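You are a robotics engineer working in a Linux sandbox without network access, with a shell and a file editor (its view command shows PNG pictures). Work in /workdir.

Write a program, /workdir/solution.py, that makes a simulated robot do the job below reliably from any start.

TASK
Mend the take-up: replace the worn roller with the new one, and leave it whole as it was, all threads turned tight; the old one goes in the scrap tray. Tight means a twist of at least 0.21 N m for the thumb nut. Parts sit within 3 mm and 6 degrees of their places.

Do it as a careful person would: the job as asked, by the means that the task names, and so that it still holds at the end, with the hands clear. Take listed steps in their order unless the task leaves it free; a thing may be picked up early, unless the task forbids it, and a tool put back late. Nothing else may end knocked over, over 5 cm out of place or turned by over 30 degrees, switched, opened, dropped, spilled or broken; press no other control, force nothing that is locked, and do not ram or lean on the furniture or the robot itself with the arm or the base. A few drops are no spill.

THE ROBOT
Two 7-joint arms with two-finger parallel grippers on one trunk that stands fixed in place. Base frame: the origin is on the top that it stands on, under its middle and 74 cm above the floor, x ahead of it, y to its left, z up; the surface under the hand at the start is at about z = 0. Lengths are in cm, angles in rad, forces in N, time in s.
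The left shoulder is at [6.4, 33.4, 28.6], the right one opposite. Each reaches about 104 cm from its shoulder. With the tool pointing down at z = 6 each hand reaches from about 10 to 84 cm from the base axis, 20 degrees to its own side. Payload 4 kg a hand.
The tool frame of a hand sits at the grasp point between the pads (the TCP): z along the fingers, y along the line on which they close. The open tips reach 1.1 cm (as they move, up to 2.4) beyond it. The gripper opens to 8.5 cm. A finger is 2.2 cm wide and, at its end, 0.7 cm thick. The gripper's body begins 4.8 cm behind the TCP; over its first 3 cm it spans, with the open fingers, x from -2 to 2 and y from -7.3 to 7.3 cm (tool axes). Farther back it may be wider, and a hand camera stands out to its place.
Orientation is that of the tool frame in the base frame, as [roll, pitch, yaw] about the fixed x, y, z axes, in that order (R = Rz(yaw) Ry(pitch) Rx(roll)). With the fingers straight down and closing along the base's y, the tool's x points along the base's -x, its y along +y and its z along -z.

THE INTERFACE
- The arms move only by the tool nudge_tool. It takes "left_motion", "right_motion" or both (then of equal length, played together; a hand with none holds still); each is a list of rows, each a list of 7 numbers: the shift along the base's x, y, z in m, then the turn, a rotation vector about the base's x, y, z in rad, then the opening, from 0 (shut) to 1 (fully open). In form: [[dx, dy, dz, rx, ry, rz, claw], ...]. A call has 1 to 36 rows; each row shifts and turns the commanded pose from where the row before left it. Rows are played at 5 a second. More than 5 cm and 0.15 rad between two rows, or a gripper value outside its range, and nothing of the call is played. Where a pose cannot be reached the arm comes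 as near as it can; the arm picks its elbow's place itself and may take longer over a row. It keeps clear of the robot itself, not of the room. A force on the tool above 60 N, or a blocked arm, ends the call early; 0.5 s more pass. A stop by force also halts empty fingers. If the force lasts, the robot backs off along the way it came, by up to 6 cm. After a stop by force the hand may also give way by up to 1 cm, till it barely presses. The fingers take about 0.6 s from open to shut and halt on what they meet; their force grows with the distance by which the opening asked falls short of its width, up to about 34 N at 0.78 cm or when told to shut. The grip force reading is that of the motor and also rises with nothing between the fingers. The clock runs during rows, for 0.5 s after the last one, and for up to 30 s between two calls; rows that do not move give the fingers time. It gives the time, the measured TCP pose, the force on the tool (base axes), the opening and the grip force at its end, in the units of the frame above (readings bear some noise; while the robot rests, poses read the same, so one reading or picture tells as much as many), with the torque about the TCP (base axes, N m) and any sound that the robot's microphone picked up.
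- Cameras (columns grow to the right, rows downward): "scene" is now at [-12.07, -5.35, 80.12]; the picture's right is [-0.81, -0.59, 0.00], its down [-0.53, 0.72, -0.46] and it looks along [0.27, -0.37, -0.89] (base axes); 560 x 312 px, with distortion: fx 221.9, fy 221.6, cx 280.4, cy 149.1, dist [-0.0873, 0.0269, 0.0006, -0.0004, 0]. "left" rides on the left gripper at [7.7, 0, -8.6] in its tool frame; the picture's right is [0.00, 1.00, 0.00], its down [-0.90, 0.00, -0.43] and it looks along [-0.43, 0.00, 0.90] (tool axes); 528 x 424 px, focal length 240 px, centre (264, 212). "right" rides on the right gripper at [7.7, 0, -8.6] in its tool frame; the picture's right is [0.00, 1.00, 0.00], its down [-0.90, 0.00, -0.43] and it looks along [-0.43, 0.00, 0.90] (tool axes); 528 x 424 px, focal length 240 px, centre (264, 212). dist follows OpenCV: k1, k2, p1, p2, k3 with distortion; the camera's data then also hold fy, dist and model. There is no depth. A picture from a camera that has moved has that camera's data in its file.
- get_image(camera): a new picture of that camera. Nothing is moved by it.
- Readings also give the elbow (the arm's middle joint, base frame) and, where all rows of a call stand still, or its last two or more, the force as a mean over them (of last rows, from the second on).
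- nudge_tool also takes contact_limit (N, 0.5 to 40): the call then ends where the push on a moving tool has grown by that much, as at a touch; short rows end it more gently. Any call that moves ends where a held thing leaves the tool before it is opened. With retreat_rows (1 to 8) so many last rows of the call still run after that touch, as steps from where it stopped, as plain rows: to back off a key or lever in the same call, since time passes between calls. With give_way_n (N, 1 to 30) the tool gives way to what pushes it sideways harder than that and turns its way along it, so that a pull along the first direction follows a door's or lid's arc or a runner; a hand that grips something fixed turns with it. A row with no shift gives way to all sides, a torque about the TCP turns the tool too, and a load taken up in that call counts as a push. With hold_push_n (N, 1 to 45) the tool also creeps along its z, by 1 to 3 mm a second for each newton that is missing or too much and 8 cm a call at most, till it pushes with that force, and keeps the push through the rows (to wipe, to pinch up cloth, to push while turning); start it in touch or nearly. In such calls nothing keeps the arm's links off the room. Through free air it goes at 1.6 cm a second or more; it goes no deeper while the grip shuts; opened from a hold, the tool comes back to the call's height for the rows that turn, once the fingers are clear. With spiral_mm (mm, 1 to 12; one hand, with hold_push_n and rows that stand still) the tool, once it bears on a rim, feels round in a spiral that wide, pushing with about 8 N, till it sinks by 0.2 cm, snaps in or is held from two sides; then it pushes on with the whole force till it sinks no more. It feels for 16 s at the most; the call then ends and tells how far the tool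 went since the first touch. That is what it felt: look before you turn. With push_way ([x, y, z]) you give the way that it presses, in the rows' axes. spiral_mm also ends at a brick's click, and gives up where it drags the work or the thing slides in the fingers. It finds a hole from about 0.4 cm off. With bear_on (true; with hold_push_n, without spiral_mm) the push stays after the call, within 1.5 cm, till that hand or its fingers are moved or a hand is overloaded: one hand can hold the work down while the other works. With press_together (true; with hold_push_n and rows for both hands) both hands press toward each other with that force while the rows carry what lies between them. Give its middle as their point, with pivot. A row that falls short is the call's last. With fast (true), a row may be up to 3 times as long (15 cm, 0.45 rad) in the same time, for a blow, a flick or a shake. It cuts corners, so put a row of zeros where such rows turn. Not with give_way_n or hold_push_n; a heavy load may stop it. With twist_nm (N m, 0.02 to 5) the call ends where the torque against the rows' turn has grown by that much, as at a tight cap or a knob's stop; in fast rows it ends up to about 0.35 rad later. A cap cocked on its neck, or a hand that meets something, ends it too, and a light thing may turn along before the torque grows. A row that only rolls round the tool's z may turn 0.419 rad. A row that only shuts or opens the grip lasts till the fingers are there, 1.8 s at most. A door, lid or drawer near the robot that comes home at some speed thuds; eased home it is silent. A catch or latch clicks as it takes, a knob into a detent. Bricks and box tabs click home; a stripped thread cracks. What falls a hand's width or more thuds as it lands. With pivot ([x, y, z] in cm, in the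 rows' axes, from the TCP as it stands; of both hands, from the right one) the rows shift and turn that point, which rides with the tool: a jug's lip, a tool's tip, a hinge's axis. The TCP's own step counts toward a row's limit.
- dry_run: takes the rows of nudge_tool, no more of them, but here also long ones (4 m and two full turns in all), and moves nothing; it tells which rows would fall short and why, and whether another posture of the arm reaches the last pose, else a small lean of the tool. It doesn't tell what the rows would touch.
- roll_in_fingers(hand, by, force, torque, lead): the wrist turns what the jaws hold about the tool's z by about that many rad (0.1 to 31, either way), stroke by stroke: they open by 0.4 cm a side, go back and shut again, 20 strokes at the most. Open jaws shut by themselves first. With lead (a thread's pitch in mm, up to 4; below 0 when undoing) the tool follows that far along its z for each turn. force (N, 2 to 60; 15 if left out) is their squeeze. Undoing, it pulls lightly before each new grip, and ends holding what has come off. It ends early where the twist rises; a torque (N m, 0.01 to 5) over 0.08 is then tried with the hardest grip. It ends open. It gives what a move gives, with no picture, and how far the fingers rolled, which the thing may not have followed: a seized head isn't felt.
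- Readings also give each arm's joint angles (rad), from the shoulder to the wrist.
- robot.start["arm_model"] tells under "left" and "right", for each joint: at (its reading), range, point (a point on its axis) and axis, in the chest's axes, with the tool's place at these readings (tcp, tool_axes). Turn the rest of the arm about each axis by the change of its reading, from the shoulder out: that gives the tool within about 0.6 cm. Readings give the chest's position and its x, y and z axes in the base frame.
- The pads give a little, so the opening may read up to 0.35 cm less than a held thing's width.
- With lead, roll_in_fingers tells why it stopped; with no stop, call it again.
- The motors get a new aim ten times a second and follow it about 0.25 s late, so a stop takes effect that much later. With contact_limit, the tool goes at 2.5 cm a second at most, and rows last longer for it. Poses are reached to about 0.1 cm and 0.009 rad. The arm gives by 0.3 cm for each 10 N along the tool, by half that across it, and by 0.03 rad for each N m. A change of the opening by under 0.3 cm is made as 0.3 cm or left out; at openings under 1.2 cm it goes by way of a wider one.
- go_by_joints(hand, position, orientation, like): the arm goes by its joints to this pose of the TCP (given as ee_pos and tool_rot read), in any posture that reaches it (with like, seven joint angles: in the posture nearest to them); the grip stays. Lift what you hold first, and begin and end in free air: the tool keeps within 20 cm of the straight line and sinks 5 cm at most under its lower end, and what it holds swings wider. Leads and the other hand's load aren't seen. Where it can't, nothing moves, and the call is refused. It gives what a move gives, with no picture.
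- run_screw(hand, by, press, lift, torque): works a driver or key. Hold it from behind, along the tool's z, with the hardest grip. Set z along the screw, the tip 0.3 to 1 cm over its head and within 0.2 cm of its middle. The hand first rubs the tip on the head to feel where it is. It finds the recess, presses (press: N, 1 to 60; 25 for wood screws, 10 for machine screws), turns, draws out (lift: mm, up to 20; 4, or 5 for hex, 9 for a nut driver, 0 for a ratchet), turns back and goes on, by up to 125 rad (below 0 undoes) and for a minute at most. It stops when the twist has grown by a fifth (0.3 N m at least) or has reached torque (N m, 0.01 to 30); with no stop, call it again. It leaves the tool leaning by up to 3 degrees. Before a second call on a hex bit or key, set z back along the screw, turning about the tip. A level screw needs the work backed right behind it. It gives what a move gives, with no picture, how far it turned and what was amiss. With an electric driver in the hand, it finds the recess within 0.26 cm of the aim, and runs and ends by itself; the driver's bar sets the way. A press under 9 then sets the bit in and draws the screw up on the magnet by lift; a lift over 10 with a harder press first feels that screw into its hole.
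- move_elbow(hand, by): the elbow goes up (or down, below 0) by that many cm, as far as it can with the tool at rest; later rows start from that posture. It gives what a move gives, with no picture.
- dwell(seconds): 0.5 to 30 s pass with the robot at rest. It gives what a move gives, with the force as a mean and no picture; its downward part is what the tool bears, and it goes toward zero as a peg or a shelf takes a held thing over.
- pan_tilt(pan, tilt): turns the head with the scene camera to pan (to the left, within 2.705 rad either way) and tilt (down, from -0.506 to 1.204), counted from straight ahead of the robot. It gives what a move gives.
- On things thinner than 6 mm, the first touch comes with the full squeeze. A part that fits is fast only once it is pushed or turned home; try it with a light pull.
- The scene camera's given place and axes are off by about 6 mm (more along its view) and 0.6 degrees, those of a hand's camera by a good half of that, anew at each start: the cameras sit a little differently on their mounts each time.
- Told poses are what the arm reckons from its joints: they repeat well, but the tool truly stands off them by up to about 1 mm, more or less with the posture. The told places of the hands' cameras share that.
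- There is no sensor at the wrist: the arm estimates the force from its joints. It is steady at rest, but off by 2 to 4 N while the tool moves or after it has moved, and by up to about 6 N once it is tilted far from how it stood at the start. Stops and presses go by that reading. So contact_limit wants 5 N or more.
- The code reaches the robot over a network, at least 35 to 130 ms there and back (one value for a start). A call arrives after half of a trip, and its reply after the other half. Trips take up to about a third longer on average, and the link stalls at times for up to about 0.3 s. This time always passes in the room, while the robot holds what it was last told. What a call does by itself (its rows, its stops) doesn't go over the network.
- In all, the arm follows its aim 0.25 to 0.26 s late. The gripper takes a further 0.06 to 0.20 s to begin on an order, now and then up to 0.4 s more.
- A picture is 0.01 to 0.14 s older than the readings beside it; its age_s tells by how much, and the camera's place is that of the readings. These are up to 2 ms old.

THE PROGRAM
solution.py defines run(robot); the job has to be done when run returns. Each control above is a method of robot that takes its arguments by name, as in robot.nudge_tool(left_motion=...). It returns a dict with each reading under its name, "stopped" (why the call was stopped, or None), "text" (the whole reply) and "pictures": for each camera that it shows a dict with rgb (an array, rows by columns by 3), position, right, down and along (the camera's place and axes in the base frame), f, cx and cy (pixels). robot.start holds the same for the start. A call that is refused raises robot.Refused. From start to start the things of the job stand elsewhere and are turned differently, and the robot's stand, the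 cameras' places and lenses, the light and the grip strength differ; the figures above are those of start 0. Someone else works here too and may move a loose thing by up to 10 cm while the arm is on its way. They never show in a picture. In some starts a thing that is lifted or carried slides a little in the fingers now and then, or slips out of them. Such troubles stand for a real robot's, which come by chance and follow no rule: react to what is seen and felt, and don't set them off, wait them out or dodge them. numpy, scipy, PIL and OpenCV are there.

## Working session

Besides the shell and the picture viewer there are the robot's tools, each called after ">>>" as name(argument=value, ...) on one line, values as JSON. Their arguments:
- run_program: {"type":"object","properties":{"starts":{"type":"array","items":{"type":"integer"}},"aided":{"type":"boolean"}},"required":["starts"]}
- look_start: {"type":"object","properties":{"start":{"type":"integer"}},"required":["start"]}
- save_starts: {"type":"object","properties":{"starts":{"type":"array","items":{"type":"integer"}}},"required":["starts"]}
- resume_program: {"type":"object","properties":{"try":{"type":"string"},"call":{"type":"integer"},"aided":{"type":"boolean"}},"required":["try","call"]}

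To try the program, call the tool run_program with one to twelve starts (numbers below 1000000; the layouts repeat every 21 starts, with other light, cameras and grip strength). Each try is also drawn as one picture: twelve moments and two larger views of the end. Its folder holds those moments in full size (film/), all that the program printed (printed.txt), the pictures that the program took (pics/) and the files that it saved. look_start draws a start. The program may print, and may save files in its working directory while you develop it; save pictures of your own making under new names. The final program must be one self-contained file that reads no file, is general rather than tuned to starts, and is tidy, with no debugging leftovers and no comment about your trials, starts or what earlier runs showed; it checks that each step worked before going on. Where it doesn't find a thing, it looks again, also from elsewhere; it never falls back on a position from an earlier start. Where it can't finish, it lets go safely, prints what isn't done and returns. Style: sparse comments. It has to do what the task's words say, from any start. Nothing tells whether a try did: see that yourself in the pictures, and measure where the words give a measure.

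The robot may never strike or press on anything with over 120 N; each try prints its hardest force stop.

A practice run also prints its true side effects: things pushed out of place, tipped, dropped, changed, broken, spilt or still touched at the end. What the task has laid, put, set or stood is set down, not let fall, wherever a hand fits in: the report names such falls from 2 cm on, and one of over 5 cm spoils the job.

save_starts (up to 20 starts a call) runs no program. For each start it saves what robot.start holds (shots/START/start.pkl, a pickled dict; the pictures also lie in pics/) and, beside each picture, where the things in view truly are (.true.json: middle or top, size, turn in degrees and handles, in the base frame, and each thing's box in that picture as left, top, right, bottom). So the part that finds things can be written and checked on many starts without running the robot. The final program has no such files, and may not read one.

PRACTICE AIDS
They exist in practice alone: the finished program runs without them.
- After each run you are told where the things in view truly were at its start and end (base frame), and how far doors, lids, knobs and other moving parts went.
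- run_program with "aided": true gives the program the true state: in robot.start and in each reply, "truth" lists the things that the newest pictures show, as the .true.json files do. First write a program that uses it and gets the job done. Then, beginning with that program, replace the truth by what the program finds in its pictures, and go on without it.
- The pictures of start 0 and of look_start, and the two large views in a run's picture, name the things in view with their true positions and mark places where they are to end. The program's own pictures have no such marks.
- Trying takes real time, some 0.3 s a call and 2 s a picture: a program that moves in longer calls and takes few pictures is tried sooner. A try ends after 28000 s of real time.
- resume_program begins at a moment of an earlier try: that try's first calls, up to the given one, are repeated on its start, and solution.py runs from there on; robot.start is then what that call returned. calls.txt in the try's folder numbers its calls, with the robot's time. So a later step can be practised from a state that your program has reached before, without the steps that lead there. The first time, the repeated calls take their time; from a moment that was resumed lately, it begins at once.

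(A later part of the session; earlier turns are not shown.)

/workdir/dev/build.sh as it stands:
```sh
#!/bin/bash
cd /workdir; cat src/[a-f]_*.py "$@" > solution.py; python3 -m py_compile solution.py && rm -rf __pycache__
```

```bash
cd /workdir && cat src/f_job.py
```

```text
# ---------------------------------------------------------------- the job

class Goal:
    """Poses where a part may go: in a base thing's frame, or on the bare bench."""

    def __init__(self, poses, base=None, costs=0.0):
        self.poses, self.base = np.array(poses).reshape(-1, 4, 4), base
        self.costs = np.zeros(len(self.poses)) + costs

    @property
    def where(self):
        return self.poses if self.base is None else self.base.T @ self.poses


class Job(Cell):
    def __init__(self, robot):
        super().__init__(robot)
        self.worker, self.taken = None, []

    # ---- choosing arms, grasps and places

    def stand_off(self, part, base):
        """How far the open hand backs away from a part to look at it."""
        return 8.0 if base is not self.frame else max(8.0, 16.5 - part.seat[2, 3])

    def leaning(self, arm, part, tools, base):
        """The cost of the hand's lean at each of these tool poses; inf where it is too much."""
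        tilt = np.arccos(np.clip(-tools[:, 2, 2], -1, 1))
        cost = 6 * tilt + 6 * np.abs(tools[:, 2, 1]) + 30 * np.maximum(tilt - 0.45, 0) * (base is self.frame)
        good = (tilt < 1) & (np.abs(tools[:, 2, 1]) < 0.45)
        over_bench = arm.clearance(tools[good], [], part.width) + 0.4 * (part is arm.load)
        good[good] = over_bench > (0.55 if base is self.tray else 0.15)
        return np.where(good, cost, np.inf)

    def effort(self, arm, part, tools, base, shut=False):
        """How awkward it is to hold a part at each of these tool poses; inf where it cannot be done."""
        back = pose(-UP * self.stand_off(part, base))
        cost = self.leaning(arm, part, tools, base)
        good = cost < np.inf
        slack = np.minimum(arm.posture(tools[good])[2], arm.posture(tools[good] @ back)[2])
        cost[good] += 0.4 * np.maximum(3 - slack, 0)
        good[good] = slack + 0.35 * (part is arm.load) > 0
        lifted = [p for p in self.parts if base is self.frame and p.holder is base and p.T[2, 3] > part.seat[2, 3] + 2]
        obstacles = self.obstacles(arm, part, *lifted, at_rest=True)
        room = np.minimum(*[arm.clearance(T[good], obstacles, 0 if shut else part.width + 2.2, table=False)
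                            for T in (tools, tools @ back)])
        cost[good] += 1.5 * np.maximum(2.5 - room, 0) + 30 * np.maximum(0.8 - room, 0) * (base is None)
        good[good] = room + 0.4 * (part is arm.load) > (0.3 if base else 0.1)
        failures = sum(np.linalg.norm((tools - T)[:, :3] * (1, 1, 1, 0.15), axis=(1, 2)) < 0.6 for T in arm.failed)
        return np.where(good & (failures < 3), cost + 4 * failures, np.inf)

    def room(self, part):
        """A measure of how far points are from all other things."""
        return functools.partial(distances, members=self.fixtures + self.wall + self.placed(part), within=7)

    def cramped(self):
        """For each place, how much of the bench round it lies in narrow gaps between tall things."""
        tall = self.fixtures + [(self.frame.shape, self.frame.T)]
        gaps = np.sort([distances(GROUND + 9 * UP, [member], 12) for member in tall], 0)
        return cv2.blur(np.float32((gaps[0] > 0) & (gaps[0] + gaps[1] < 13)), (19, 19))

    def free_places(self, part, attitudes=None):
        """Bare places on the bench: those that are near, roomy and far from its edge cost least."""
        margins, room = self.bench_margins(), self.room(part)
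        places = GROUND[::2, ::2][margins[::2, ::2] > 4]
        places = places[(room(places + UP) > 3) & (np.linalg.norm(places - self.frame.T[:3, 3], axis=1) < 42)]
        turns = [flat(0, 0, 0, yaw) @ rest for rest in attitudes or [part.rest] for yaw in np.arange(12) * np.pi / 6]
        T = np.tile(turns, (len(places), 1, 1))
        T[:, :3, 3] += np.repeat(places, len(turns), 0)
        T = self.rng.permutation(T)[:9000]
        outline = carry(T, part.outline)
        free, edge = room(outline).min(1), look_up(margins, outline).min(1)
        way = np.linalg.norm(T[:, :2, 3] - part.where[:2, 3], axis=1)
        cost = 0.12 * way + 0.4 * np.maximum(4.5 - free, 0) ** 2 + 0.12 * np.maximum(11 - edge, 0) ** 2
        cost += 25 * look_up(self.cramped(), outline).mean(1)
        good = (free > 1.6) & (edge > 3)
        return Goal(T[good], costs=cost[good] + self.crowding(part, T[good]))

    def crowding(self, part, poses):
        """The cost of lying on or near the places that are booked for other parts or proved to be taken."""
        booked = [(other.shape, other.booked) for other in self.parts if other.booked is not None and other is not part]
        free = [shape.distance(carry(inv(T), carry(poses, part.outline)), 0).min(1) for shape, T in booked + self.taken]
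        return sum(np.maximum(4.5 - room, 0) ** 2 for room in free)

    def best_grasps(self, arm, part, start, end, count):
        """Grasps that suit one of the start's poses and one of the end's attitudes, and their costs."""
        if not (len(start.poses) and len(end.poses)):
            return []
        some = np.argsort(start.costs + self.rng.uniform(0, 6, len(start.costs)))[:30]
        cost = np.min([start.costs[i] + self.effort(arm, part, start.where[i] @ part.grasps, start.base)
                       for i in some], 0) + part.grasp_costs * (1 + (end.base is self.frame))
        attitudes = end.where[np.unique(end.where[:, 2].round(2) + 0.0, axis=0, return_index=True)[1]]
        both = cost + np.min([self.leaning(arm, part, T @ part.grasps, end.base) for T in attitudes], 0)
        return [(part.grasps[i], cost[i]) for i in np.argsort(both)[:count] if both[i] < np.inf]

    def moves(self, part, start, end, count=20):
        """For each of the end's poses the easiest way between it and the start: cost, arm and grasp."""
        cost, ways = np.full(len(end.poses), np.inf), np.empty(len(end.poses), object)
        for arm in [self.worker] if self.frame in (start.base, end.base) else self.arms:
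            for grasp, first in self.best_grasps(arm, part, start, end, count):
                total = first + end.costs + 3 * (arm is not self.worker)
                useful = total < np.minimum(cost, cost.min() + 15)
                total[useful] += self.effort(arm, part, end.where[useful] @ grasp, end.base)
                for i in np.flatnonzero(useful & (total < cost)):
                    cost[i], ways[i] = total[i], (arm, grasp)
        return cost, ways

    def plan(self, part, goal):
        """Arm, grasp and goal of the next move: straight there, or to a place for changing the grasp."""
        here = Goal(part.T, part.holder)
        cost, ways = self.moves(part, here, goal, 60 if goal.base else 20)
        if (goal.base or part.topples) and cost.min(initial=np.inf) > 14:
            stops = self.free_places(part, part.lying(part.topples))
            stops.costs, first_ways = self.moves(part, here, stops)
            total = self.moves(part, goal, stops)[0]
            if total.min(initial=np.inf) < cost.min(initial=np.inf) - 4:
                cost, ways, goal = total, first_ways, stops
        if cost.min(initial=np.inf) == np.inf:
            return None, None, None
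        return *ways[cost.argmin()], Goal(goal.poses[cost.argmin()], goal.base)

    def plan_push(self, part):
        """Arm, tool pose and stroke for pushing a part into the open, and over if it stands on edge."""
        middle, bulk, skin = (carry(part.where, p) for p in (np.zeros(3), part.bulk, part.shape.sparse[:, :3]))
        room, margins = self.room(part), self.bench_margins()
        height = max(skin[np.linalg.norm((skin - middle)[:, :2], axis=1) < 3.1, 2].max() - 1, 0.5)
        tools = np.array([tool_pose(height * UP, yaw, pitch) @ pose(-tip_reach(0) * UP)
                          for yaw in np.arange(16) * np.pi / 8 for pitch in (0, -0.3, 0.3, -0.6, 0.6, -0.9, 0.9)])
        options = [(-np.inf, None)]
        for way, length in itertools.product(np.insert(ring(1, 24), 2, 0, axis=1), (6, 3)):
            free = np.array([room(bulk + share * length * way).min() for share in (0, 0.3, 0.6, 1)])
            edge = look_up(margins, bulk + length * way).min()
            holds = pose(length * way) @ part.where @ part.grasps
            after = min(self.effort(arm, part, holds, None).min() for arm in self.arms)
            cost = (min(after, self.rng.uniform(20, 26)) + 0.12 * max(11 - edge, 0) ** 2 - 0.5 * free.sum()
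                    - 4 * abs(way @ part.where[:3, 2]) + 20 * max(min(free[0], 0.5) - free.min(), 0))
            line = middle - np.arange(2, 11, 0.25)[:, None] * way
            behind = line[(distances(line, [(part.shape, part.where)]) > 1.9).argmax()]
            starts, stroke = flat(*behind[:2]) @ tools, (length + 1) * way
            for arm in self.arms:
                total = cost + sum(self.effort(arm, part, T, None, shut=True) for T in (starts, pose(stroke) @ starts))
                options.append((-total.min(), (arm, starts[total.argmin()], stroke)))
        plan = best(*options)[1]
        if plan is None or part.holder:
            raise Trouble(f"no arm can take the {part.name} where it has to go")
        return plan

    def book_places(self):
        """Share out the bench beforehand, so that no part takes the only place that suits another."""
        options, trials = {}, []
        for part in self.parts[1:]:
            places = self.free_places(part)
            cost = places.costs = self.moves(part, Goal(part.T, part.holder), places)[0]
            if part is self.worn:
                cost = np.minimum(self.moves(part, self.in_tray(part), places)[0], cost + 30)
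            if (cost < np.inf).any():
                options[part] = places.poses[cost < np.inf], cost[cost < np.inf]
        for _ in range(60):
            total = 0.0
            for part in self.rng.permutation(list(options)):
                poses, cost = options[part]
                cost = cost + self.crowding(part, poses)
                i = (cost + self.rng.uniform(0, 3, len(cost))).argmin()
                part.booked, total = poses[i], total + cost[i]
            trials.append((total, {part: part.booked for part in options}))
            for part in options:
                part.booked = None
        for part, place in min(trials, key=lambda trial: trial[0])[1].items():
            part.booked = place

    # ---- picking up and setting down

    def back_off(self, arm, by):
        arm.slide(arm.tool @ pose(-by * UP), 1.5)

    def withdraw(self, arm):
        """If the fingers are at a part, open them and back away from it."""
        part = min((p for p in self.parts if p.known), key=lambda p: gap(arm.tool, p.where), default=None)
        if part and gap(arm.tool, part.where) < 7.5:
            arm.set_opening(max(part.width + 2.2, arm.width))
            self.back_off(arm, self.stand_off(part, part.holder))

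    def approach(self, arm, part, grasp, then=()):
        """Bring the open fingers round a part, checking on the way that the part is there."""
        self.take_turn(arm)
        arm.set_opening(part.width + 2.2)
        back = pose(-UP * self.stand_off(part, part.holder))
        if not arm.go(part.where @ grasp @ back, [part.where @ G for G in (grasp, *then)]):
            raise Setback(f"the {arm.side} arm cannot get at the {part.name}")
        start = arm.tool
        for distance in (3.5, 0):
            shot = self.shoot(arm)
            seen = all(self.still_there(thing, shot) for thing in (part.holder, part) if thing)
            if seen:
                tool = part.where @ grasp
                arm.settle(tool @ pose(-gap(arm.tool, tool) * UP), 0.1)
                tool = tool @ pose(-distance * UP)
                arm.slide(tool, 0.45, contact_limit=7)
            if not seen or gap(arm.tool, tool) > 0.4:
                arm.failed.append(start @ inv(back))
                arm.slide(start, 1.5)
                raise Setback(f"the fingers met something on their way to the {part.name}" if seen
                              else f"the {part.name} is not where it was")

    def grip(self, arm, part, then=(), **options):
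        arm.play(arm.closing(0) + list(then), **options)
        if abs(arm.width - part.width) > 0.45:
            raise Setback(f"the fingers missed the {part.name}")

    def clear_height(self, part, base):
        """The height of a part's middle at which it is free of what it rests in."""
        return (STUD_TOP + 1.5 if base is self.frame else 5.0 if base else 2.5) - part.shape.low[2]

    def lift(self, arm, part):
        """Lift the gripped part clear; False, with the part left in its place, if it holds fast."""
        base, start, where = part.holder, arm.tool, part.where
        part.put(where, arm)
        part.T[1, 3], arm.load = 0, part
        limit = 6 if part in self.nuts else 14
        rise = max(self.clear_height(part, base) - where[2, 3], 2)
        while rise < 15 and distances(carry(raised(where, rise), part.bulk), self.placed(part)).min() < 0.8:
            rise += 1
        top = raised(start, rise)
        if arm.slide(raised(start, 0.9), 0.15, contact_limit=limit) and arm.slide(top, 0.5, contact_limit=limit + 4):
            return True
        arm.slide(start, 0.3, contact_limit=10)
        arm.let_go().put(where, base)
        return False

    def aim(self, arm, part, goal):
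        """Look at the held part and at what it goes into; returns the tool pose that puts it there."""
        shot = self.shoot(arm)
        if not self.track(part, shot, FAIR) and goal.base is self.frame:
            raise Setback(f"it does not show how the {part.name} sits in the fingers")
        if goal.base and not (self.track(goal.base, shot) or self.spot(goal.base, [shot], goal.base.T[:3, 3], 14)):
            raise Setback(f"the {goal.base.name} is not where it was")
        tool = goal.where[0] @ inv(part.T)
        if goal.base and self.effort(arm, part, tool[None], goal.base)[0] == np.inf:
            raise Setback(f"the {part.name} sits badly in the fingers")
        return tool

    def set_down(self, arm, part, goal):
        """Carry the held part to its goal, lower it there until it rests and let go."""
        seated, height = goal.base is self.frame, goal.where[0][2, 3]
        tool = goal.where[0] @ inv(part.T)
        for _ in range(3):
            if not arm.go(raised(tool, max(self.clear_height(part, goal.base) - height, 2)), [tool]):
                raise Setback(f"the {arm.side} arm cannot bring the {part.name} to its place")
            tool, before = self.aim(arm, part, goal), tool
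            if gap(tool, before) < 1.5:
                break
        over = part.entry + 0.5 - height if seated else 0.8
        for attempt in range(6 if seated else 1):
            arm.slide(raised(tool, over), 1.0, contact_limit=10)
            if seated:
                tool = self.aim(arm, part, goal)
                tool[:2, 3] += 0.05 * np.sqrt(attempt) * np.array([np.cos(2.4 * attempt), np.sin(2.4 * attempt)])
                arm.settle(raised(tool, over))
            if self.lower(arm, tool, 0.3 if seated else 0.8):
                return self.release(arm, part, goal)
            arm.slide(raised(tool, over + 0.5 + 2 * (not seated)), 1.0)
        self.taken += [(part.shape, goal.where[0])] * (goal.base is None)
        raise Setback(f"the {part.name} did not go down into its place")

    def lower(self, arm, tool, leeway):
        """Lower until the part bears; True if it got as far as it should."""
        for limit in (6, 9):
            left = arm.tool[2, 3] - tool[2, 3]
            rows = np.r_[[-0.4] * int(max(left - 0.4, 0) / 0.4), [-0.12] * 10]
            if limit == 6 and left > 2:
                rows = np.r_[[-0.2] * 8, rows[4:]]
            arm.play([[0, 0, z / 100, 0, 0, 0, arm.claw] for z in rows], contact_limit=limit)
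            if arm.tool[2, 3] - tool[2, 3] < leeway:
                return True
        return False

    def release(self, arm, part, goal):
        """Open, back away and check that the part stays."""
        arm.let_go().put(goal.where[0] if goal.base is self.frame else part.where, goal.base)
        arm.set_opening(part.width + 1.6)
        self.back_off(arm, self.stand_off(part, goal.base))
        shot = self.shoot(arm)
        if not all(self.still_there(thing, shot) for thing in (goal.base, part) if thing):
            raise Setback(f"the {part.name} did not stay where it was put")

    def push(self, part):
        """Shove a part that no grasp suits with the tips of the shut fingers."""
        arm, tool, stroke = self.plan_push(part)
        back = pose(-8 * UP)
        self.take_turn(arm)
        arm.set_opening(0)
        if not arm.go(tool @ back, [tool, pose(stroke) @ tool]):
            raise Setback(f"the {arm.side} arm cannot get at the {part.name}")
        if arm.slide(tool, 0.4, contact_limit=7):
            arm.slide(pose(stroke) @ tool, 0.4, contact_limit=10)
        shift = (arm.tool - tool)[:3, 3] * (1, 1, 0)
        part.put(pose(0.85 * shift) @ part.where)
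        arm.slide(pose(0.85 * shift) @ tool @ back, 1.0)
        self.hunt(part, self.shoot(arm))

    def put_aside(self, arm):
        """Set the held part down flat, or else as it hangs in an upright hand."""
        part = arm.load
        for _ in range(5):
            hanging = tool_pose((0, 0, 0), 0) @ part.T
            lowest = min(carry(hanging, part.shape.corners)[:, 2].min(), -tip_reach(part.width))
            for attitudes in part.lying(part.topples), [pose((hanging[2, 3] - lowest) * UP, rotvec(hanging))]:
                places = self.free_places(part, attitudes)
                cost = places.costs + self.effort(arm, part, places.poses @ inv(part.T), None)
                if cost.min(initial=np.inf) < np.inf:
                    break
            else:
                break
            try:
                return self.set_down(arm, part, Goal(places.poses[cost.argmin()]))
            except Setback:
                if not arm.load:
                    raise
        raise Trouble(f"there is no place to put the {part.name}")

    def recover(self, part):
        """After a setback: empty the hands, and make sure where the part and its holder are."""
        for arm in self.arms:
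            if arm.load:
                return self.put_aside(arm)
            self.withdraw(arm)
        shot = self.shoot(min(self.arms, key=lambda a: gap(a.tool, part.where)))
        if part.holder and not self.track(part.holder, shot):
            self.find(part.holder, [shot])
        if not self.still_there(part, shot):
            self.hunt(part, shot)

    def lies_well(self, part):
        return self.room(part)(carry(part.T, part.bulk)).min() > 1

    def move(self, part, target):
        """Bring a part to the goal that `target` gives, by way of the bench if need be."""
        for _ in range(9):
            goal = target(part)
            if part.holder is goal.base and (goal.base or self.lies_well(part)):
                return
            if part.topples:
                goal = self.free_places(part, part.lying(part.topples - 1))
            for spare in (0, 3, 6):
                self.assume_wall(part, spare)
                arm, grasp, stop = self.plan(part, goal)
                if arm:
                    break
            else:
                self.push(part)
                continue
            self.approach(arm, part, grasp)
            self.grip(arm, part)
            if not self.lift(arm, part):
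                raise Setback(f"the {part.name} is stuck")
            self.set_down(arm, part, stop)
        raise Trouble(f"the {part.name} could not be brought to its place")

    def in_tray(self, part):
        poses = [flat(x, 0, 0.4, yaw) @ part.rest for x in (0, -1.5, 1.5) for yaw in (0, np.pi)]
        return Goal(poses, self.tray, [abs(T[0, 3]) for T in poses])

    def in_frame(self, part):
        if part in self.nuts:
            return Goal([part.slot @ flat(0, 0, 0, a) for a in np.arange(12) * np.pi / 6], self.frame)
        return Goal([part.seat, part.seat @ flat(0, 0, 0, np.pi)], self.frame, (0, 8))

    # ---- turning the nuts

    def take_nut(self, nut, sense):
        """Put the open fingers round a nut on its stud; returns the stroke that they can turn it by.

        A stroke is a whole number of the nut's lobes and a half, so that it shows if the nut follows.
        """
        arm, step = self.worker, nut.period / 6
        grasps = np.array([inv(nut.where) @ tool_pose(nut.where[:3, 3] + 1.7 * UP, i * step) for i in range(48)])
        cost = self.effort(arm, nut, nut.where @ grasps, self.frame)
        for count in (21, 15, 9, 3):
            worst = np.max([np.roll(cost, -sense * i) for i in range(count + 1)], 0)
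            if worst.min() < (3 if count > 9 else np.inf):
                first, *then = grasps[(worst.argmin() + sense * np.arange(0, count + 1, 3)) % 48]
                self.approach(arm, nut, first, then)
                return sense * count * step
        raise Trouble(f"there is no room to turn the {nut.name}")

    def turn_nut(self, nut, stroke, **options):
        """One stroke with the fingers shut, following the thread; returns how far they turned."""
        def rise(angle):
            return float(np.clip(nut.proud + PITCH * angle / (2 * np.pi), 0, THREAD) - nut.proud)

        arm, before = self.worker, heading(self.worker.tool)
        self.grip(arm, nut, arm.turning(stroke, rise(stroke), claw=0), **options)
        turned = wrap(heading(arm.tool) - before) if self.reading["stopped"] else stroke
        nut.T = raised(nut.T, rise(turned))
        return turned

    def swing_back(self, nut, turned):
        arm = self.worker
        opening = arm.closing(nut.width + 1.2)
        arm.play(opening + arm.turning(-turned, claw=opening[0][6]))

    def take_off(self, nut):
        if nut.holder is not self.frame:
            return self.move(nut, self.free_places)
        stroke = self.take_nut(nut, 1)
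        for _ in range(int(2 * np.pi * (THREAD / PITCH + 2) / stroke)):
            turned = self.turn_nut(nut, stroke)
            if nut.proud > THREAD - 0.001 and self.lift(self.worker, nut):
                return self.put_aside(self.worker)
            self.swing_back(nut, turned)
        raise Setback(f"the {nut.name} does not come off")

    def run_down(self, nut, stroke):
        """Turn a nut down its thread; True once the twist rises well past what counts as tight."""
        for _ in range(int(2 * np.pi * (THREAD / PITCH + 3) / -stroke)):
            turned = self.turn_nut(nut, stroke, twist_nm=1.25 * TIGHT)
            tight = "torque" in (self.reading["stopped"] or "") and nut.proud < 0.25
            self.swing_back(nut, turned)
            if tight:
                return True
        return False

    def stands_fast(self, nut, stroke):
        """Turn on with the hardest grip; True once the nut is seen to stay on its seat as the fingers slip."""
        seen = []
        for _ in range(20):
            likeness, T = self.match(nut, self.shoot(self.worker))
            seen = seen[-2:] + [(heading(T), T[2, 3])] if likeness > FAINT else []
            if len(seen) == 3:
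                yaws, heights = np.transpose(seen)
                if np.abs(wrap(np.diff(yaws), nut.period)).max() < 0.15:
                    return np.median(heights) < nut.seat[2, 3] + 0.35
            self.swing_back(nut, self.turn_nut(nut, stroke))
        return False

    def screw_on(self, nut):
        self.move(nut, self.in_frame)
        stroke = self.take_nut(nut, -1)
        if not (self.run_down(nut, stroke) and self.stands_fast(nut, stroke)):
            self.worker.failed.append(self.worker.tool)
            raise Setback(f"the {nut.name} does not get tight")
        self.back_off(self.worker, 8)

    # ---- from start to end

    def persist(self, action, part=None):
        """Do a step, and after each setback take stock and go on with it."""
        for arm in self.arms:
            arm.failed.clear()
        for attempt in range(10):
            try:
                if part is None:
                    return action()
                if attempt:
                    self.recover(part)
                action(part)
                part.booked = None
                return None
            except Setback as setback:
                print(f"Trying again: {setback}.")
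        raise Trouble("the step went wrong too often")

    def prepare(self):
        self.worker = max(self.arms, key=lambda arm: np.linalg.norm((arm.shoulder - self.frame.T[:3, 3])[:2]))
        if not self.calibrate(self.worker, self.frame):
            raise Setback("there is no clear view of the take-up")
        self.calibrate(self.other(self.worker), self.tray)
        self.book_places()

    def steps(self):
        def to(target):
            return lambda part: self.move(part, target)

        yield "find the things", self.survey
        yield "take a close look at them", functools.partial(self.persist, self.prepare)
        for text, action, parts in [("take off the {}", self.take_off, self.nuts),
                                    ("take out the {}", to(self.free_places), [self.bar, self.steel]),
                                    ("put the {} in the scrap tray", to(self.in_tray), [self.worn]),
                                    ("put in the {}", to(self.in_frame), [self.new, self.steel, self.bar]),
                                    ("screw the {} on tight", self.screw_on, self.nuts[::-1])]:
            for part in parts:
                yield text.format(part.name), functools.partial(self.persist, action, part)

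    def stand_down(self, arm):
        """Empty a hand and take it clear."""
        with contextlib.suppress(Trouble):
            if arm.load:
                self.put_aside(arm)
        if arm.load:
            arm.slide(raised(arm.tool, -arm.tool[2, 3]), 0.5, contact_limit=6)
            arm.let_go()
        self.withdraw(arm)
        arm.go(arm.rest)


def run(robot):
    job = Job(robot)
    steps = list(job.steps())
    try:
        while steps:
            steps[0][1]()
            steps.pop(0)
        print("The take-up is mended.")
    except Exception as trouble:
        print(f"Stopped: {trouble}. Not done: {'; '.join(name for name, _ in steps)}.")
    for arm in job.arms:
        try:
            job.stand_down(arm)
        except Exception as trouble:
            print(f"The {arm.side} arm did not get back to its rest: {trouble}.")
```

```bash
cd /workdir && cp -r src /tmp/src_bak6 && awk 'length>120' src/*.py | wc -l && dev/build.sh dev/debug.py && python3 -m py_compile solution.py && tail -60 solution.py && pgrep -af t_survey
```

```text
0
        return g
_init = Job.__init__
def _new_init(self, robot):
    _J[0] = self; _init(self, _Spy(robot))
Job.__init__ = _new_init
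_wrap(Cell, "fit_loose", lambda s, r, *a, **k: _L.__setitem__(0, max(_L[0], r[0])))
_wrap(Cell, "match", lambda s, r, *a, **k: _L.__setitem__(0, r[0]))
_wrap(Cell, "spot", before=lambda s, *a: _L.__setitem__(0, 0))
_wrap(Cell, "track", lambda s, r, t, shot, *a: log(" track", t.name, r, "L%.2f" % _L[0], _err(t), "rel %s" % _r(np.r_[t.T[:3, 3], rotvec(t.T) * (t.holder is s.frame)]) if t.holder else ""))
_wrap(Cell, "spot", lambda s, r, t, *a: log(" spot", t.name, r, "L%.2f" % _L[0], _err(t) if r else "", "ASKEW" if r and t.askew else "", t.holder.name if r and t.holder else ""))
_wrap(Cell, "traces", lambda s, r, t, shot, *a: log(" traces", ["%.2f %s %.1f" % (l, _r(T[:3, 3], 0), T[2, 2]) for l, T in r[:1] + [x for x in r if gap(x[1], r[0][1]) > t.size / 2][:1]]))
_wrap(Cell, "hunt", lambda s, r, t, shot: log(" HUNT", t.name, _err(t), "ASKEW" if t.askew else "", t.holder.name if t.holder else ""))
_wrap(Cell, "calibrate", lambda s, r, arm, t: log("calibrated", r, arm.side, _r(arm.camera_fix[:3, 3]), _r(np.degrees(rotvec(arm.camera_fix))), _err(t)))
_wrap(Job, "plan_push", lambda s, r, p: log("PUSH call", s.robot.n, p.name, r[0].side, "tilt", _r(np.degrees(np.arccos(min(1, -r[1][2, 2]))), 0), _r(r[1][:3, 3], 1), _r(r[2], 1)))
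_wrap(Job, "plan", lambda s, r, p, g: r[0] and log("PLAN call", s.robot.n, p.name, r[0].side, "tilt", _r(np.degrees(np.arccos(min(1, -(p.where @ r[1])[2, 2]))), 0), "to", _r(r[2].where[0][:3, 3], 1), r[2].base and r[2].base.name, p.topples or ""))
_wrap(Cell, "match", lambda s, r, t, shot: log(" yaw", "L%.2f" % r[0], round(np.degrees(wrap(heading(r[1]) - heading(s.frame.T), np.pi / 4))), "z", _r(r[1][2, 3]), [(o["yaw"], o["centre"][2]) for o in _TRUTH[0] if o["name"] == "thumb nut" and np.linalg.norm(o["centre"] - r[1][:3, 3]) < 3]) if __import__("sys")._getframe(2).f_code.co_name == "stands_fast" else None)
_wrap(Job, "turn_nut", lambda s, r, n, st, **k: log(" twist", _r(s.worker.read("wrist_torque")[2], 3), _r(s.worker.read("gripper_force"), 0), _r(np.degrees(r), 0), _r(n.proud)) if n.proud < 0.03 or abs(r - st) > 0.01 else None)
_wrap(Job, "lower", lambda s, r, arm, tool, p: log(" lower", r, _r(arm.tool[:3, 3] - tool[:3, 3]), _r(arm.read("contact_force"), 1)))
_wrap(Job, "lift", lambda s, r, arm, p: log(" lift", r, arm.width, arm.read("gripper_force")))
_wrap(Job, "take_nut", lambda s, r, *a: log("NUT call", s.robot.n, "stroke", _r(np.degrees(r), 0)))
_wrap(Arm, "go", lambda s, r, goal, then=(): log(" go", s.side, r, _r(goal[:3, 3], 0), "off %.2f" % gap(s.tool, goal), "elbow", _r(s.read("elbow"), 0)) if not r or gap(s.tool, goal) > 0.3 else None)
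_wrap(Arm, "untwist", lambda s, r: r and log("UNTWIST", s.side, _r(s.read("joint angles")), _r(s.tool[:3, 3], 0)))
_wrap(Arm, "retire", lambda s, r: log(" retire", s.side, r, _r(s.read("joint angles")), _r(s.read("elbow") - s.posture(s.tool[None])[0][0], 0)))
_wrap(Arm, "raise_elbow", before=lambda s: __import__("sys")._getframe(2).f_code.co_name == "follow" and log("ELBOW", s.side, _r(s.read("elbow"), 0), _r(s.posture(s.tool[None])[0][0], 0), "wall", _r(distances(s.read("elbow")[None], s.cell.wall, 50)[0], 1)))
_follow = Arm.follow
def _new_follow(s, poses):
    e = s.elbows(poses); r = _follow(s, poses)
    _ML.write(__import__("json").dumps(dict(k="follow", side=s.side, ok=bool(r), n=len(poses), t=s.cell.reading["time_s"], pred=e[-1].tolist(), got=s.read("elbow").tolist(), nominal=s.posture(s.tool[None])[0][0].tolist(), wall=float(distances(e, s.cell.wall, 50).min()), end=float(distances(s.read("elbow")[None], s.cell.wall, 50)[0]))) + "\n")
    return r
Arm.follow = _new_follow
import pickle as _pickle
def _dump(j, name, step=None):
    idx = lambda o: None if o is None else (j.things + j.arms).index(o)
    d = dict(n=j.robot.n, step=step, reading={k: v for k, v in j.reading.items() if k not in ("pictures", "truth")},
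             start={k: ({c: {"position": p["position"]} for c, p in v.items()} if k == "pictures" else v) for k, v in j.robot.start.items() if k != "truth"},
             things=[{k: (idx(v) if k == "holder" else v) for k, v in vars(t).items() if k in ("T", "holder", "booked")} for t in j.things],
             arms=[dict(claw=a.claw, load=idx(a.load), camera_fix=a.camera_fix, rest=a.rest) for a in j.arms], worker=idx(j.worker), votes=np.float16(j.bench_votes))
    _pickle.dump(d, open(name, "wb"))
def _restore(j, d):
    obj = lambda i: None if i is None else (j.things + j.arms)[i]
    for t, v in zip(j.things, d["things"]): vars(t).update({k: x for k, x in v.items() if k != "grasp_costs"}); t.holder = obj(v["holder"])
    if j.leaflet.T is not None: j.assume_wall()
    for a, v in zip(j.arms, d["arms"]): vars(a).update(v); a.load = obj(v["load"])
    j.worker, j.bench_votes, j.reading = obj(d["worker"]), np.float32(d["votes"]), d["reading"]
_STATE = None
_steps = Job.steps
def _new_steps(self):
    if _STATE: _restore(self, _STATE); self.robot.n = _STATE["n"]
    for k, (name, f) in enumerate(_steps(self)):
        def g(k=k, name=name, f=f):
            log("STEP", k, name, "call", self.robot.n); _dump(self, "state%d.pkl" % k, k)
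            try: f()
            except Trouble: raise
            except Exception: print("CRASH", __import__("traceback").format_exc()); raise
        if not _STATE or k >= _STATE["step"]: yield name, g
Job.steps = _new_steps
_tinit = Trouble.__init__
def _new_tinit(self, *a):
    _tinit(self, *a); _dump(_J[0], "trouble%d.pkl" % _J[0].robot.n); log("TROUBLE call", _J[0].robot.n, *a)
Trouble.__init__ = _new_tinit
14171 /bin/bash dev/par.sh dev/t_survey.py 485 275 200 1000 1001 1002 1003 1004 1005 1006 1007 1008 1009 1010 1011 1012 1013 1014 1015 1016 1017 1018 1019 1020 1021 1022 1023 1024 1025 1026 1027 1028 1029 1030 1031 1032 1033 1034 1035 1036 1037 1038 1039 1040 1041 1042 1043 1044 1045 1046 1047 1048 1049 1050 1051 1052 1053 1054 1055 1056 1057 1058 1059 1060 1061 1062 1063 1064 1065 1066 1067 1068 1069 1070 1071 1072 1073 1074 1075 1076 1077 1078 1079 1080 1081 1082 1083 1084 1085 1086 1087 1088 1089 1090 1091 1092 1093 1094 1095 1096 1097 1098
```

>>> run_program(starts=[500,501,502,503,504,505,506,507,508,509,510,511], aided=true)

```text
start 500: the program ran to its end; ended at 1109 s after 574 calls; force stops 0; side effects: none; picture: runs/059_start500/film.png
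truly, at the start (base frame, cm): take-up frame middle [9.1, -16.8, 6.5], turned -48.0 degrees; new roller middle [20.0, -48.1, 2.1], turned -78.0 degrees; steel roller middle [9.1, -16.8, 7.9], turned -48.0 degrees; bridge bar middle [9.1, -16.8, 10.7], turned -48.0 degrees; thumb nut middle [4.1, -11.2, 12.4], turned -48.0 degrees; thumb nut middle [14.1, -22.4, 12.4], turned -48.0 degrees; worn roller middle [9.1, -16.8, 3.7], turned -48.0 degrees; scrap tray top [47.2, -39.0, 0.4], turned -45.0 degrees; take-up leaflet middle [47.4, -5.1, 13.3], turned -48.0 degrees; scrap tray middle [47.2, -39.0, 1.4], turned -45.0 degrees
truly, at the end (base frame, cm): take-up frame middle [9.1, -16.8, 6.5], turned -49.0 degrees; new roller middle [9.1, -16.8, 3.7], turned -49.0 degrees; steel roller middle [9.2, -16.8, 7.9], turned -49.0 degrees; bridge bar middle [9.2, -16.8, 10.7], turned -49.0 degrees; thumb nut middle [4.2, -11.1, 12.4], turned 50.0 degrees; thumb nut middle [14.0, -22.4, 12.4], turned 103.0 degrees; worn roller middle [47.2, -39.0, 2.5], turned -45.0 degrees; scrap tray top [47.2, -39.0, 0.4], turned -45.0 degrees; take-up leaflet middle [47.4, -5.1, 13.3], turned -48.0 degrees; scrap tray middle [47.2, -39.0, 1.4], turned -45.0 degrees
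1102 The take-up is mended.

start 501: the program ran to its end; ended at 1064 s after 491 calls; force stops 0; side effects: none; picture: runs/059_start501/film.png
truly, at the start (base frame, cm): take-up frame middle [13.0, -19.5, 6.5], turned -34.0 degrees; new roller middle [25.4, -37.5, 2.1], turned -24.0 degrees; steel roller middle [13.0, -19.5, 7.9], turned -34.0 degrees; bridge bar middle [13.0, -19.5, 10.7], turned -34.0 degrees; thumb nut middle [6.8, -15.3, 12.4], turned -34.0 degrees; thumb nut middle [19.3, -23.7, 12.4], turned -34.0 degrees; scrap tray top [47.2, -39.0, 0.4], turned -45.0 degrees; take-up leaflet middle [51.0, -12.1, 13.3], turned -50.0 degrees; scrap tray middle [47.2, -39.0, 1.4], turned -45.0 degrees
truly, at the end (base frame, cm): take-up frame middle [13.0, -19.5, 6.5], turned -34.0 degrees; new roller middle [13.0, -19.5, 3.7], turned -34.0 degrees; steel roller middle [13.0, -19.5, 7.9], turned -34.0 degrees; bridge bar middle [13.0, -19.5, 10.7], turned -34.0 degrees; thumb nut middle [6.8, -15.3, 12.4], turned -9.0 degrees; thumb nut middle [19.3, -23.7, 12.4], turned 78.0 degrees; worn roller middle [47.1, -39.0, 2.5], turned -45.0 degrees; scrap tray top [47.2, -39.0, 0.4], turned -45.0 degrees; take-up leaflet middle [51.0, -12.1, 13.3], turned -50.0 degrees
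538 Trying again: the new roller is not where it was.
1059 The take-up is mended.

start 502: the program ran to its end; ended at 977 s after 520 calls; force stops 0; side effects: none; picture: runs/059_start502/film.png
truly, at the start (base frame, cm): take-up frame middle [14.5, 13.8, 6.5], turned -75.0 degrees; new roller middle [3.0, -13.9, 2.1], turned -78.0 degrees; steel roller middle [14.5, 13.8, 7.9], turned -75.0 degrees; bridge bar middle [14.5, 13.8, 10.7], turned -75.0 degrees; thumb nut middle [12.5, 21.1, 12.4], turned -75.0 degrees; thumb nut middle [16.4, 6.6, 12.4], turned -75.0 degrees; worn roller middle [14.5, 13.8, 3.7], turned -75.0 degrees; scrap tray top [25.8, -31.0, 0.4], turned -90.0 degrees; take-up leaflet middle [49.3, -1.0, 13.3], turned -87.0 degrees
truly, at the end (base frame, cm): take-up frame middle [14.4, 13.9, 6.5], turned -75.0 degrees; new roller middle [14.3, 13.9, 3.7], turned -75.0 degrees; steel roller middle [14.4, 13.8, 7.9], turned -74.0 degrees; bridge bar middle [14.4, 13.8, 10.7], turned -75.0 degrees; thumb nut middle [12.4, 21.1, 12.4], turned -43.0 degrees; thumb nut middle [16.4, 6.6, 12.4], turned 33.0 degrees; worn roller middle [25.9, -31.0, 2.5], turned 90.0 degrees; scrap tray top [25.8, -31.0, 0.4], turned -90.0 degrees; take-up leaflet middle [49.3, -1.0, 13.3], turned -87.0 degrees; scrap tray middle [25.8, -31.0, 1.4], turned -90.0 degrees
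970 The take-up is mended.

start 503: the program ran to its end; ended at 999 s after 484 calls; force stops 0; side effects: none; picture: runs/059_start503/film.png
truly, at the start (base frame, cm): take-up frame middle [12.8, -18.5, 6.5], turned -35.0 degrees; new roller middle [21.6, -40.7, 2.1], turned -54.0 degrees; steel roller middle [12.8, -18.5, 7.9], turned -35.0 degrees; bridge bar middle [12.8, -18.5, 10.7], turned -35.0 degrees; thumb nut middle [6.6, -14.2, 12.4], turned -35.0 degrees; thumb nut middle [19.0, -22.8, 12.4], turned -35.0 degrees; scrap tray top [47.2, -39.0, 0.4], turned -45.0 degrees; take-up leaflet middle [48.9, -7.2, 13.3], turned -46.0 degrees; scrap tray middle [47.2, -39.0, 1.4], turned -45.0 degrees
truly, at the end (base frame, cm): take-up frame middle [12.8, -18.5, 6.5], turned -35.0 degrees; new roller middle [12.8, -18.6, 3.7], turned -35.0 degrees; steel roller middle [12.7, -18.5, 7.9], turned -35.0 degrees; bridge bar middle [12.8, -18.5, 10.7], turned -35.0 degrees; thumb nut middle [6.6, -14.2, 12.4], turned 79.0 degrees; thumb nut middle [19.0, -22.8, 12.4], turned 81.0 degrees; worn roller middle [47.2, -39.0, 2.5], turned -45.0 degrees; scrap tray top [47.2, -39.0, 0.4], turned -45.0 degrees; take-up leaflet middle [48.9, -7.2, 13.3], turned -46.0 degrees
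357 Trying again: the bridge bar slipped out of the fingers.
994 The take-up is mended.

start 504: the program ran to its end; ended at 1086 s after 583 calls; force stops 0; side effects: none; picture: runs/059_start504/film.png
truly, at the start (base frame, cm): take-up frame middle [11.8, -16.6, 6.5], turned -62.0 degrees; new roller middle [35.6, -47.1, 2.1], turned -80.0 degrees; steel roller middle [11.8, -16.6, 7.9], turned -62.0 degrees; bridge bar middle [11.8, -16.6, 10.7], turned -62.0 degrees; thumb nut middle [8.3, -10.0, 12.4], turned -62.0 degrees; thumb nut middle [15.2, -23.3, 12.4], turned -62.0 degrees; worn roller middle [11.8, -16.6, 3.7], turned -62.0 degrees; scrap tray top [47.2, -39.0, 0.4], turned -45.0 degrees; take-up leaflet middle [46.7, -7.3, 13.3], turned -41.0 degrees; scrap tray middle [47.2, -39.0, 1.4], turned -45.0 degrees
truly, at the end (base frame, cm): take-up frame middle [11.8, -16.7, 6.5], turned -62.0 degrees; new roller middle [11.8, -16.7, 3.7], turned -63.0 degrees; steel roller middle [11.8, -16.6, 7.9], turned -62.0 degrees; bridge bar middle [11.7, -16.7, 10.7], turned -63.0 degrees; thumb nut middle [8.3, -10.0, 12.4], turned 50.0 degrees; thumb nut middle [15.3, -23.3, 12.4], turned 39.0 degrees; worn roller middle [47.2, -39.0, 2.5], turned -45.0 degrees; scrap tray top [47.2, -39.0, 0.4], turned -45.0 degrees; take-up leaflet middle [46.7, -7.3, 13.3], turned -41.0 degrees; scrap tray middle [47.2, -39.0, 1.4], turned -45.0 degrees
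1080 The take-up is mended.

start 505: the program ran to its end; ended at 1050 s after 566 calls; force stops 0; side effects: none; picture: runs/059_start505/film.png
truly, at the start (base frame, cm): take-up frame middle [8.8, -15.3, 6.5], turned -60.0 degrees; new roller middle [32.7, -40.2, 2.1], turned -53.0 degrees; steel roller middle [8.8, -15.3, 7.9], turned -60.0 degrees; bridge bar middle [8.8, -15.3, 10.7], turned -60.0 degrees; thumb nut middle [5.1, -8.7, 12.4], turned -60.0 degrees; thumb nut middle [12.6, -21.8, 12.4], turned -60.0 degrees; worn roller middle [8.8, -15.3, 3.7], turned -60.0 degrees; scrap tray top [47.2, -39.0, 0.4], turned -45.0 degrees; take-up leaflet middle [36.6, -3.3, 13.3], turned -47.0 degrees; scrap tray middle [47.2, -39.0, 1.4], turned -45.0 degrees
truly, at the end (base frame, cm): take-up frame middle [8.8, -15.3, 6.5], turned -61.0 degrees; new roller middle [8.8, -15.3, 3.7], turned -60.0 degrees; steel roller middle [8.8, -15.2, 7.9], turned -60.0 degrees; bridge bar middle [8.8, -15.2, 10.7], turned -61.0 degrees; thumb nut middle [5.1, -8.7, 12.4], turned 71.0 degrees; thumb nut middle [12.5, -21.8, 12.4], turned -23.0 degrees; worn roller middle [47.2, -38.9, 2.5], turned 135.0 degrees; scrap tray top [47.2, -39.0, 0.4], turned -45.0 degrees; take-up leaflet middle [36.6, -3.3, 13.3], turned -47.0 degrees; scrap tray middle [47.2, -39.0, 1.4], turned -45.0 degrees
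1042 The take-up is mended.

start 506: the program ran to its end; ended at 1266 s after 649 calls; force stops 0; side effects: none; picture: runs/059_start506/film.png
truly, at the start (base frame, cm): take-up frame middle [14.4, -8.2, 6.5], turned -74.0 degrees; new roller middle [2.3, -46.4, 2.1], turned -102.0 degrees; steel roller middle [14.4, -8.2, 7.9], turned -74.0 degrees; bridge bar middle [14.4, -8.2, 10.7], turned -74.0 degrees; thumb nut middle [12.3, -1.0, 12.4], turned -74.0 degrees; thumb nut middle [16.5, -15.4, 12.4], turned -74.0 degrees; worn roller middle [14.4, -8.2, 3.7], turned -74.0 degrees; scrap tray top [25.8, -51.0, 0.4], turned -90.0 degrees; take-up leaflet middle [49.6, -18.9, 13.3], turned -84.0 degrees; scrap tray middle [25.8, -51.0, 1.4], turned -90.0 degrees
truly, at the end (base frame, cm): take-up frame middle [14.4, -8.2, 6.5], turned -73.0 degrees; new roller middle [14.3, -8.2, 3.7], turned -73.0 degrees; steel roller middle [14.4, -8.3, 7.9], turned -73.0 degrees; bridge bar middle [14.4, -8.2, 10.7], turned -73.0 degrees; thumb nut middle [12.2, -1.0, 12.4], turned 26.0 degrees; thumb nut middle [16.5, -15.4, 12.4], turned 107.0 degrees; worn roller middle [25.8, -51.0, 2.5], turned -90.0 degrees; scrap tray top [25.8, -51.0, 0.4], turned -90.0 degrees; scrap tray middle [25.8, -51.0, 1.4], turned -90.0 degrees
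206 Trying again: the first thumb nut slipped out of the fingers.
1261 The take-up is mended.

start 507: the program ran to its end; ended at 1031 s after 509 calls; force stops 0; side effects: none; picture: runs/059_start507/film.png
truly, at the start (base frame, cm): take-up frame middle [12.5, -17.0, 6.5], turned -17.0 degrees; new roller middle [25.0, -54.7, 2.1], turned -37.0 degrees; steel roller middle [12.5, -17.0, 7.9], turned -17.0 degrees; bridge bar middle [12.5, -17.0, 10.7], turned -17.0 degrees; thumb nut middle [5.3, -14.7, 12.4], turned -17.0 degrees; thumb nut middle [19.7, -19.2, 12.4], turned -17.0 degrees; worn roller middle [12.5, -17.0, 3.7], turned -17.0 degrees; scrap tray top [47.2, -39.0, 0.4], turned -45.0 degrees; take-up leaflet middle [48.5, -5.9, 13.3], turned -50.0 degrees; scrap tray middle [47.2, -39.0, 1.4], turned -45.0 degrees
truly, at the end (base frame, cm): take-up frame middle [12.5, -16.9, 6.5], turned -18.0 degrees; steel roller middle [12.6, -16.9, 7.9], turned -18.0 degrees; bridge bar middle [12.6, -16.9, 10.7], turned -18.0 degrees; thumb nut middle [5.4, -14.6, 12.4], turned 90.0 degrees; thumb nut middle [19.6, -19.1, 12.4], turned 90.0 degrees; worn roller middle [47.2, -38.9, 2.5], turned -45.0 degrees; scrap tray top [47.2, -39.0, 0.4], turned -45.0 degrees; take-up leaflet middle [48.5, -5.9, 13.3], turned -50.0 degrees
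1027 The take-up is mended.

start 508: the program ran to its end; ended at 1049 s after 505 calls; force stops 0; side effects: none; picture: runs/059_start508/film.png
truly, at the start (base frame, cm): take-up frame middle [13.3, -16.7, 6.5], turned -16.0 degrees; new roller middle [38.0, -45.9, 2.1], turned -32.0 degrees; steel roller middle [13.3, -16.7, 7.9], turned -16.0 degrees; bridge bar middle [13.3, -16.7, 10.7], turned -16.0 degrees; thumb nut middle [6.1, -14.6, 12.4], turned -16.0 degrees; thumb nut middle [20.5, -18.8, 12.4], turned -16.0 degrees; worn roller middle [13.3, -16.7, 3.7], turned -16.0 degrees; scrap tray top [47.2, -39.0, 0.4], turned -45.0 degrees; take-up leaflet middle [51.6, -16.9, 13.3], turned -43.0 degrees; scrap tray middle [47.2, -39.0, 1.4], turned -45.0 degrees
truly, at the end (base frame, cm): take-up frame middle [13.3, -16.7, 6.5], turned -17.0 degrees; new roller middle [13.2, -16.7, 3.7], turned -17.0 degrees; steel roller middle [13.3, -16.7, 7.9], turned -17.0 degrees; bridge bar middle [13.3, -16.8, 10.7], turned -17.0 degrees; thumb nut middle [6.1, -14.6, 12.4], turned 64.0 degrees; thumb nut middle [20.5, -18.9, 12.4], turned 87.0 degrees; worn roller middle [47.3, -39.1, 2.5], turned -45.0 degrees; scrap tray top [47.2, -39.0, 0.4], turned -45.0 degrees; take-up leaflet middle [51.6, -16.9, 13.3], turned -43.0 degrees
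1043 The take-up is mended.

start 509: the program ran to its end; ended at 1223 s after 721 calls; force stops 0; side effects: none; picture: runs/059_start509/film.png
truly, at the start (base frame, cm): take-up frame middle [14.5, -19.7, 6.5], turned -65.0 degrees; new roller middle [31.3, -46.5, 2.1], turned -20.0 degrees; steel roller middle [14.5, -19.7, 7.9], turned -65.0 degrees; bridge bar middle [14.5, -19.7, 10.7], turned -65.0 degrees; thumb nut middle [11.4, -12.9, 12.4], turned -65.0 degrees; thumb nut middle [17.6, -26.5, 12.4], turned -65.0 degrees; worn roller middle [14.5, -19.7, 3.7], turned -65.0 degrees; scrap tray top [47.2, -39.0, 0.4], turned -45.0 degrees; take-up leaflet middle [48.0, -5.5, 13.3], turned -39.0 degrees; scrap tray middle [47.2, -39.0, 1.4], turned -45.0 degrees
truly, at the end (base frame, cm): take-up frame middle [14.6, -19.7, 6.5], turned -66.0 degrees; new roller middle [14.6, -19.7, 3.7], turned -66.0 degrees; steel roller middle [14.6, -19.6, 7.9], turned -66.0 degrees; bridge bar middle [14.6, -19.6, 10.7], turned -66.0 degrees; thumb nut middle [11.5, -12.8, 12.4], turned 135.0 degrees; thumb nut middle [17.7, -26.5, 12.4], turned 31.0 degrees; worn roller middle [47.2, -39.0, 2.5], turned -45.0 degrees; scrap tray top [47.2, -39.0, 0.4], turned -45.0 degrees; take-up leaflet middle [48.0, -5.5, 13.3], turned -39.0 degrees; scrap tray middle [47.2, -39.0, 1.4], turned -45.0 degrees
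859 Trying again: the left arm cannot bring the first thumb nut to its place.
1218 The take-up is mended.

start 510: the program ran to its end; ended at 1150 s after 607 calls; force stops 0; side effects: none; picture: runs/059_start510/film.png
truly, at the start (base frame, cm): take-up frame middle [12.8, -19.1, 6.5], turned -56.0 degrees; new roller middle [20.9, -42.7, 2.1], turned -65.0 degrees; steel roller middle [12.8, -19.1, 7.9], turned -56.0 degrees; bridge bar middle [12.8, -19.1, 10.7], turned -56.0 degrees; thumb nut middle [8.6, -12.9, 12.4], turned -56.0 degrees; thumb nut middle [17.0, -25.3, 12.4], turned -56.0 degrees; worn roller middle [12.8, -19.1, 3.7], turned -56.0 degrees; scrap tray top [47.2, -39.0, 0.4], turned -45.0 degrees; take-up leaflet middle [51.6, -18.4, 13.3], turned -48.0 degrees; scrap tray middle [47.2, -39.0, 1.4], turned -45.0 degrees
truly, at the end (base frame, cm): take-up frame middle [12.8, -19.1, 6.5], turned -56.0 degrees; new roller middle [12.8, -19.2, 3.7], turned -56.0 degrees; steel roller middle [12.8, -19.2, 7.9], turned -56.0 degrees; bridge bar middle [12.8, -19.1, 10.7], turned -56.0 degrees; thumb nut middle [8.6, -12.9, 12.4], turned 44.0 degrees; thumb nut middle [17.0, -25.3, 12.4], turned 147.0 degrees; worn roller middle [47.0, -38.9, 2.5], turned -46.0 degrees; scrap tray top [47.2, -39.0, 0.4], turned -45.0 degrees; take-up leaflet middle [51.6, -18.4, 13.3], turned -48.0 degrees
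394 Trying again: the bridge bar slipped out of the fingers.
892 Trying again: the first thumb nut is not where it was.
1144 The take-up is mended.

start 511: the program ran to its end; ended at 1105 s after 563 calls; force stops 0; side effects: none; picture: runs/059_start511/film.png
truly, at the start (base frame, cm): take-up frame middle [10.0, -15.5, 6.5], turned -65.0 degrees; new roller middle [18.4, -47.8, 2.1], turned -27.0 degrees; steel roller middle [10.0, -15.5, 7.9], turned -65.0 degrees; bridge bar middle [10.0, -15.5, 10.7], turned -65.0 degrees; thumb nut middle [6.8, -8.7, 12.4], turned -65.0 degrees; thumb nut middle [13.2, -22.3, 12.4], turned -65.0 degrees; worn roller middle [10.0, -15.5, 3.7], turned -65.0 degrees; scrap tray top [47.2, -39.0, 0.4], turned -45.0 degrees; take-up leaflet middle [44.4, -4.1, 13.3], turned -38.0 degrees; scrap tray middle [47.2, -39.0, 1.4], turned -45.0 degrees
truly, at the end (base frame, cm): take-up frame middle [10.0, -15.4, 6.5], turned -66.0 degrees; new roller middle [10.0, -15.5, 3.7], turned -66.0 degrees; steel roller middle [10.0, -15.4, 7.9], turned -66.0 degrees; bridge bar middle [10.1, -15.5, 10.7], turned -66.0 degrees; thumb nut middle [6.9, -8.6, 12.4], turned -54.0 degrees; thumb nut middle [13.1, -22.3, 12.4], turned -94.0 degrees; worn roller middle [47.2, -39.1, 2.5], turned -45.0 degrees; scrap tray top [47.2, -39.0, 0.4], turned -45.0 degrees; take-up leaflet middle [44.4, -4.1, 13.3], turned -38.0 degrees; scrap tray middle [47.2, -39.0, 1.4], turned -45.0 degrees
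1100 The take-up is mended.
```

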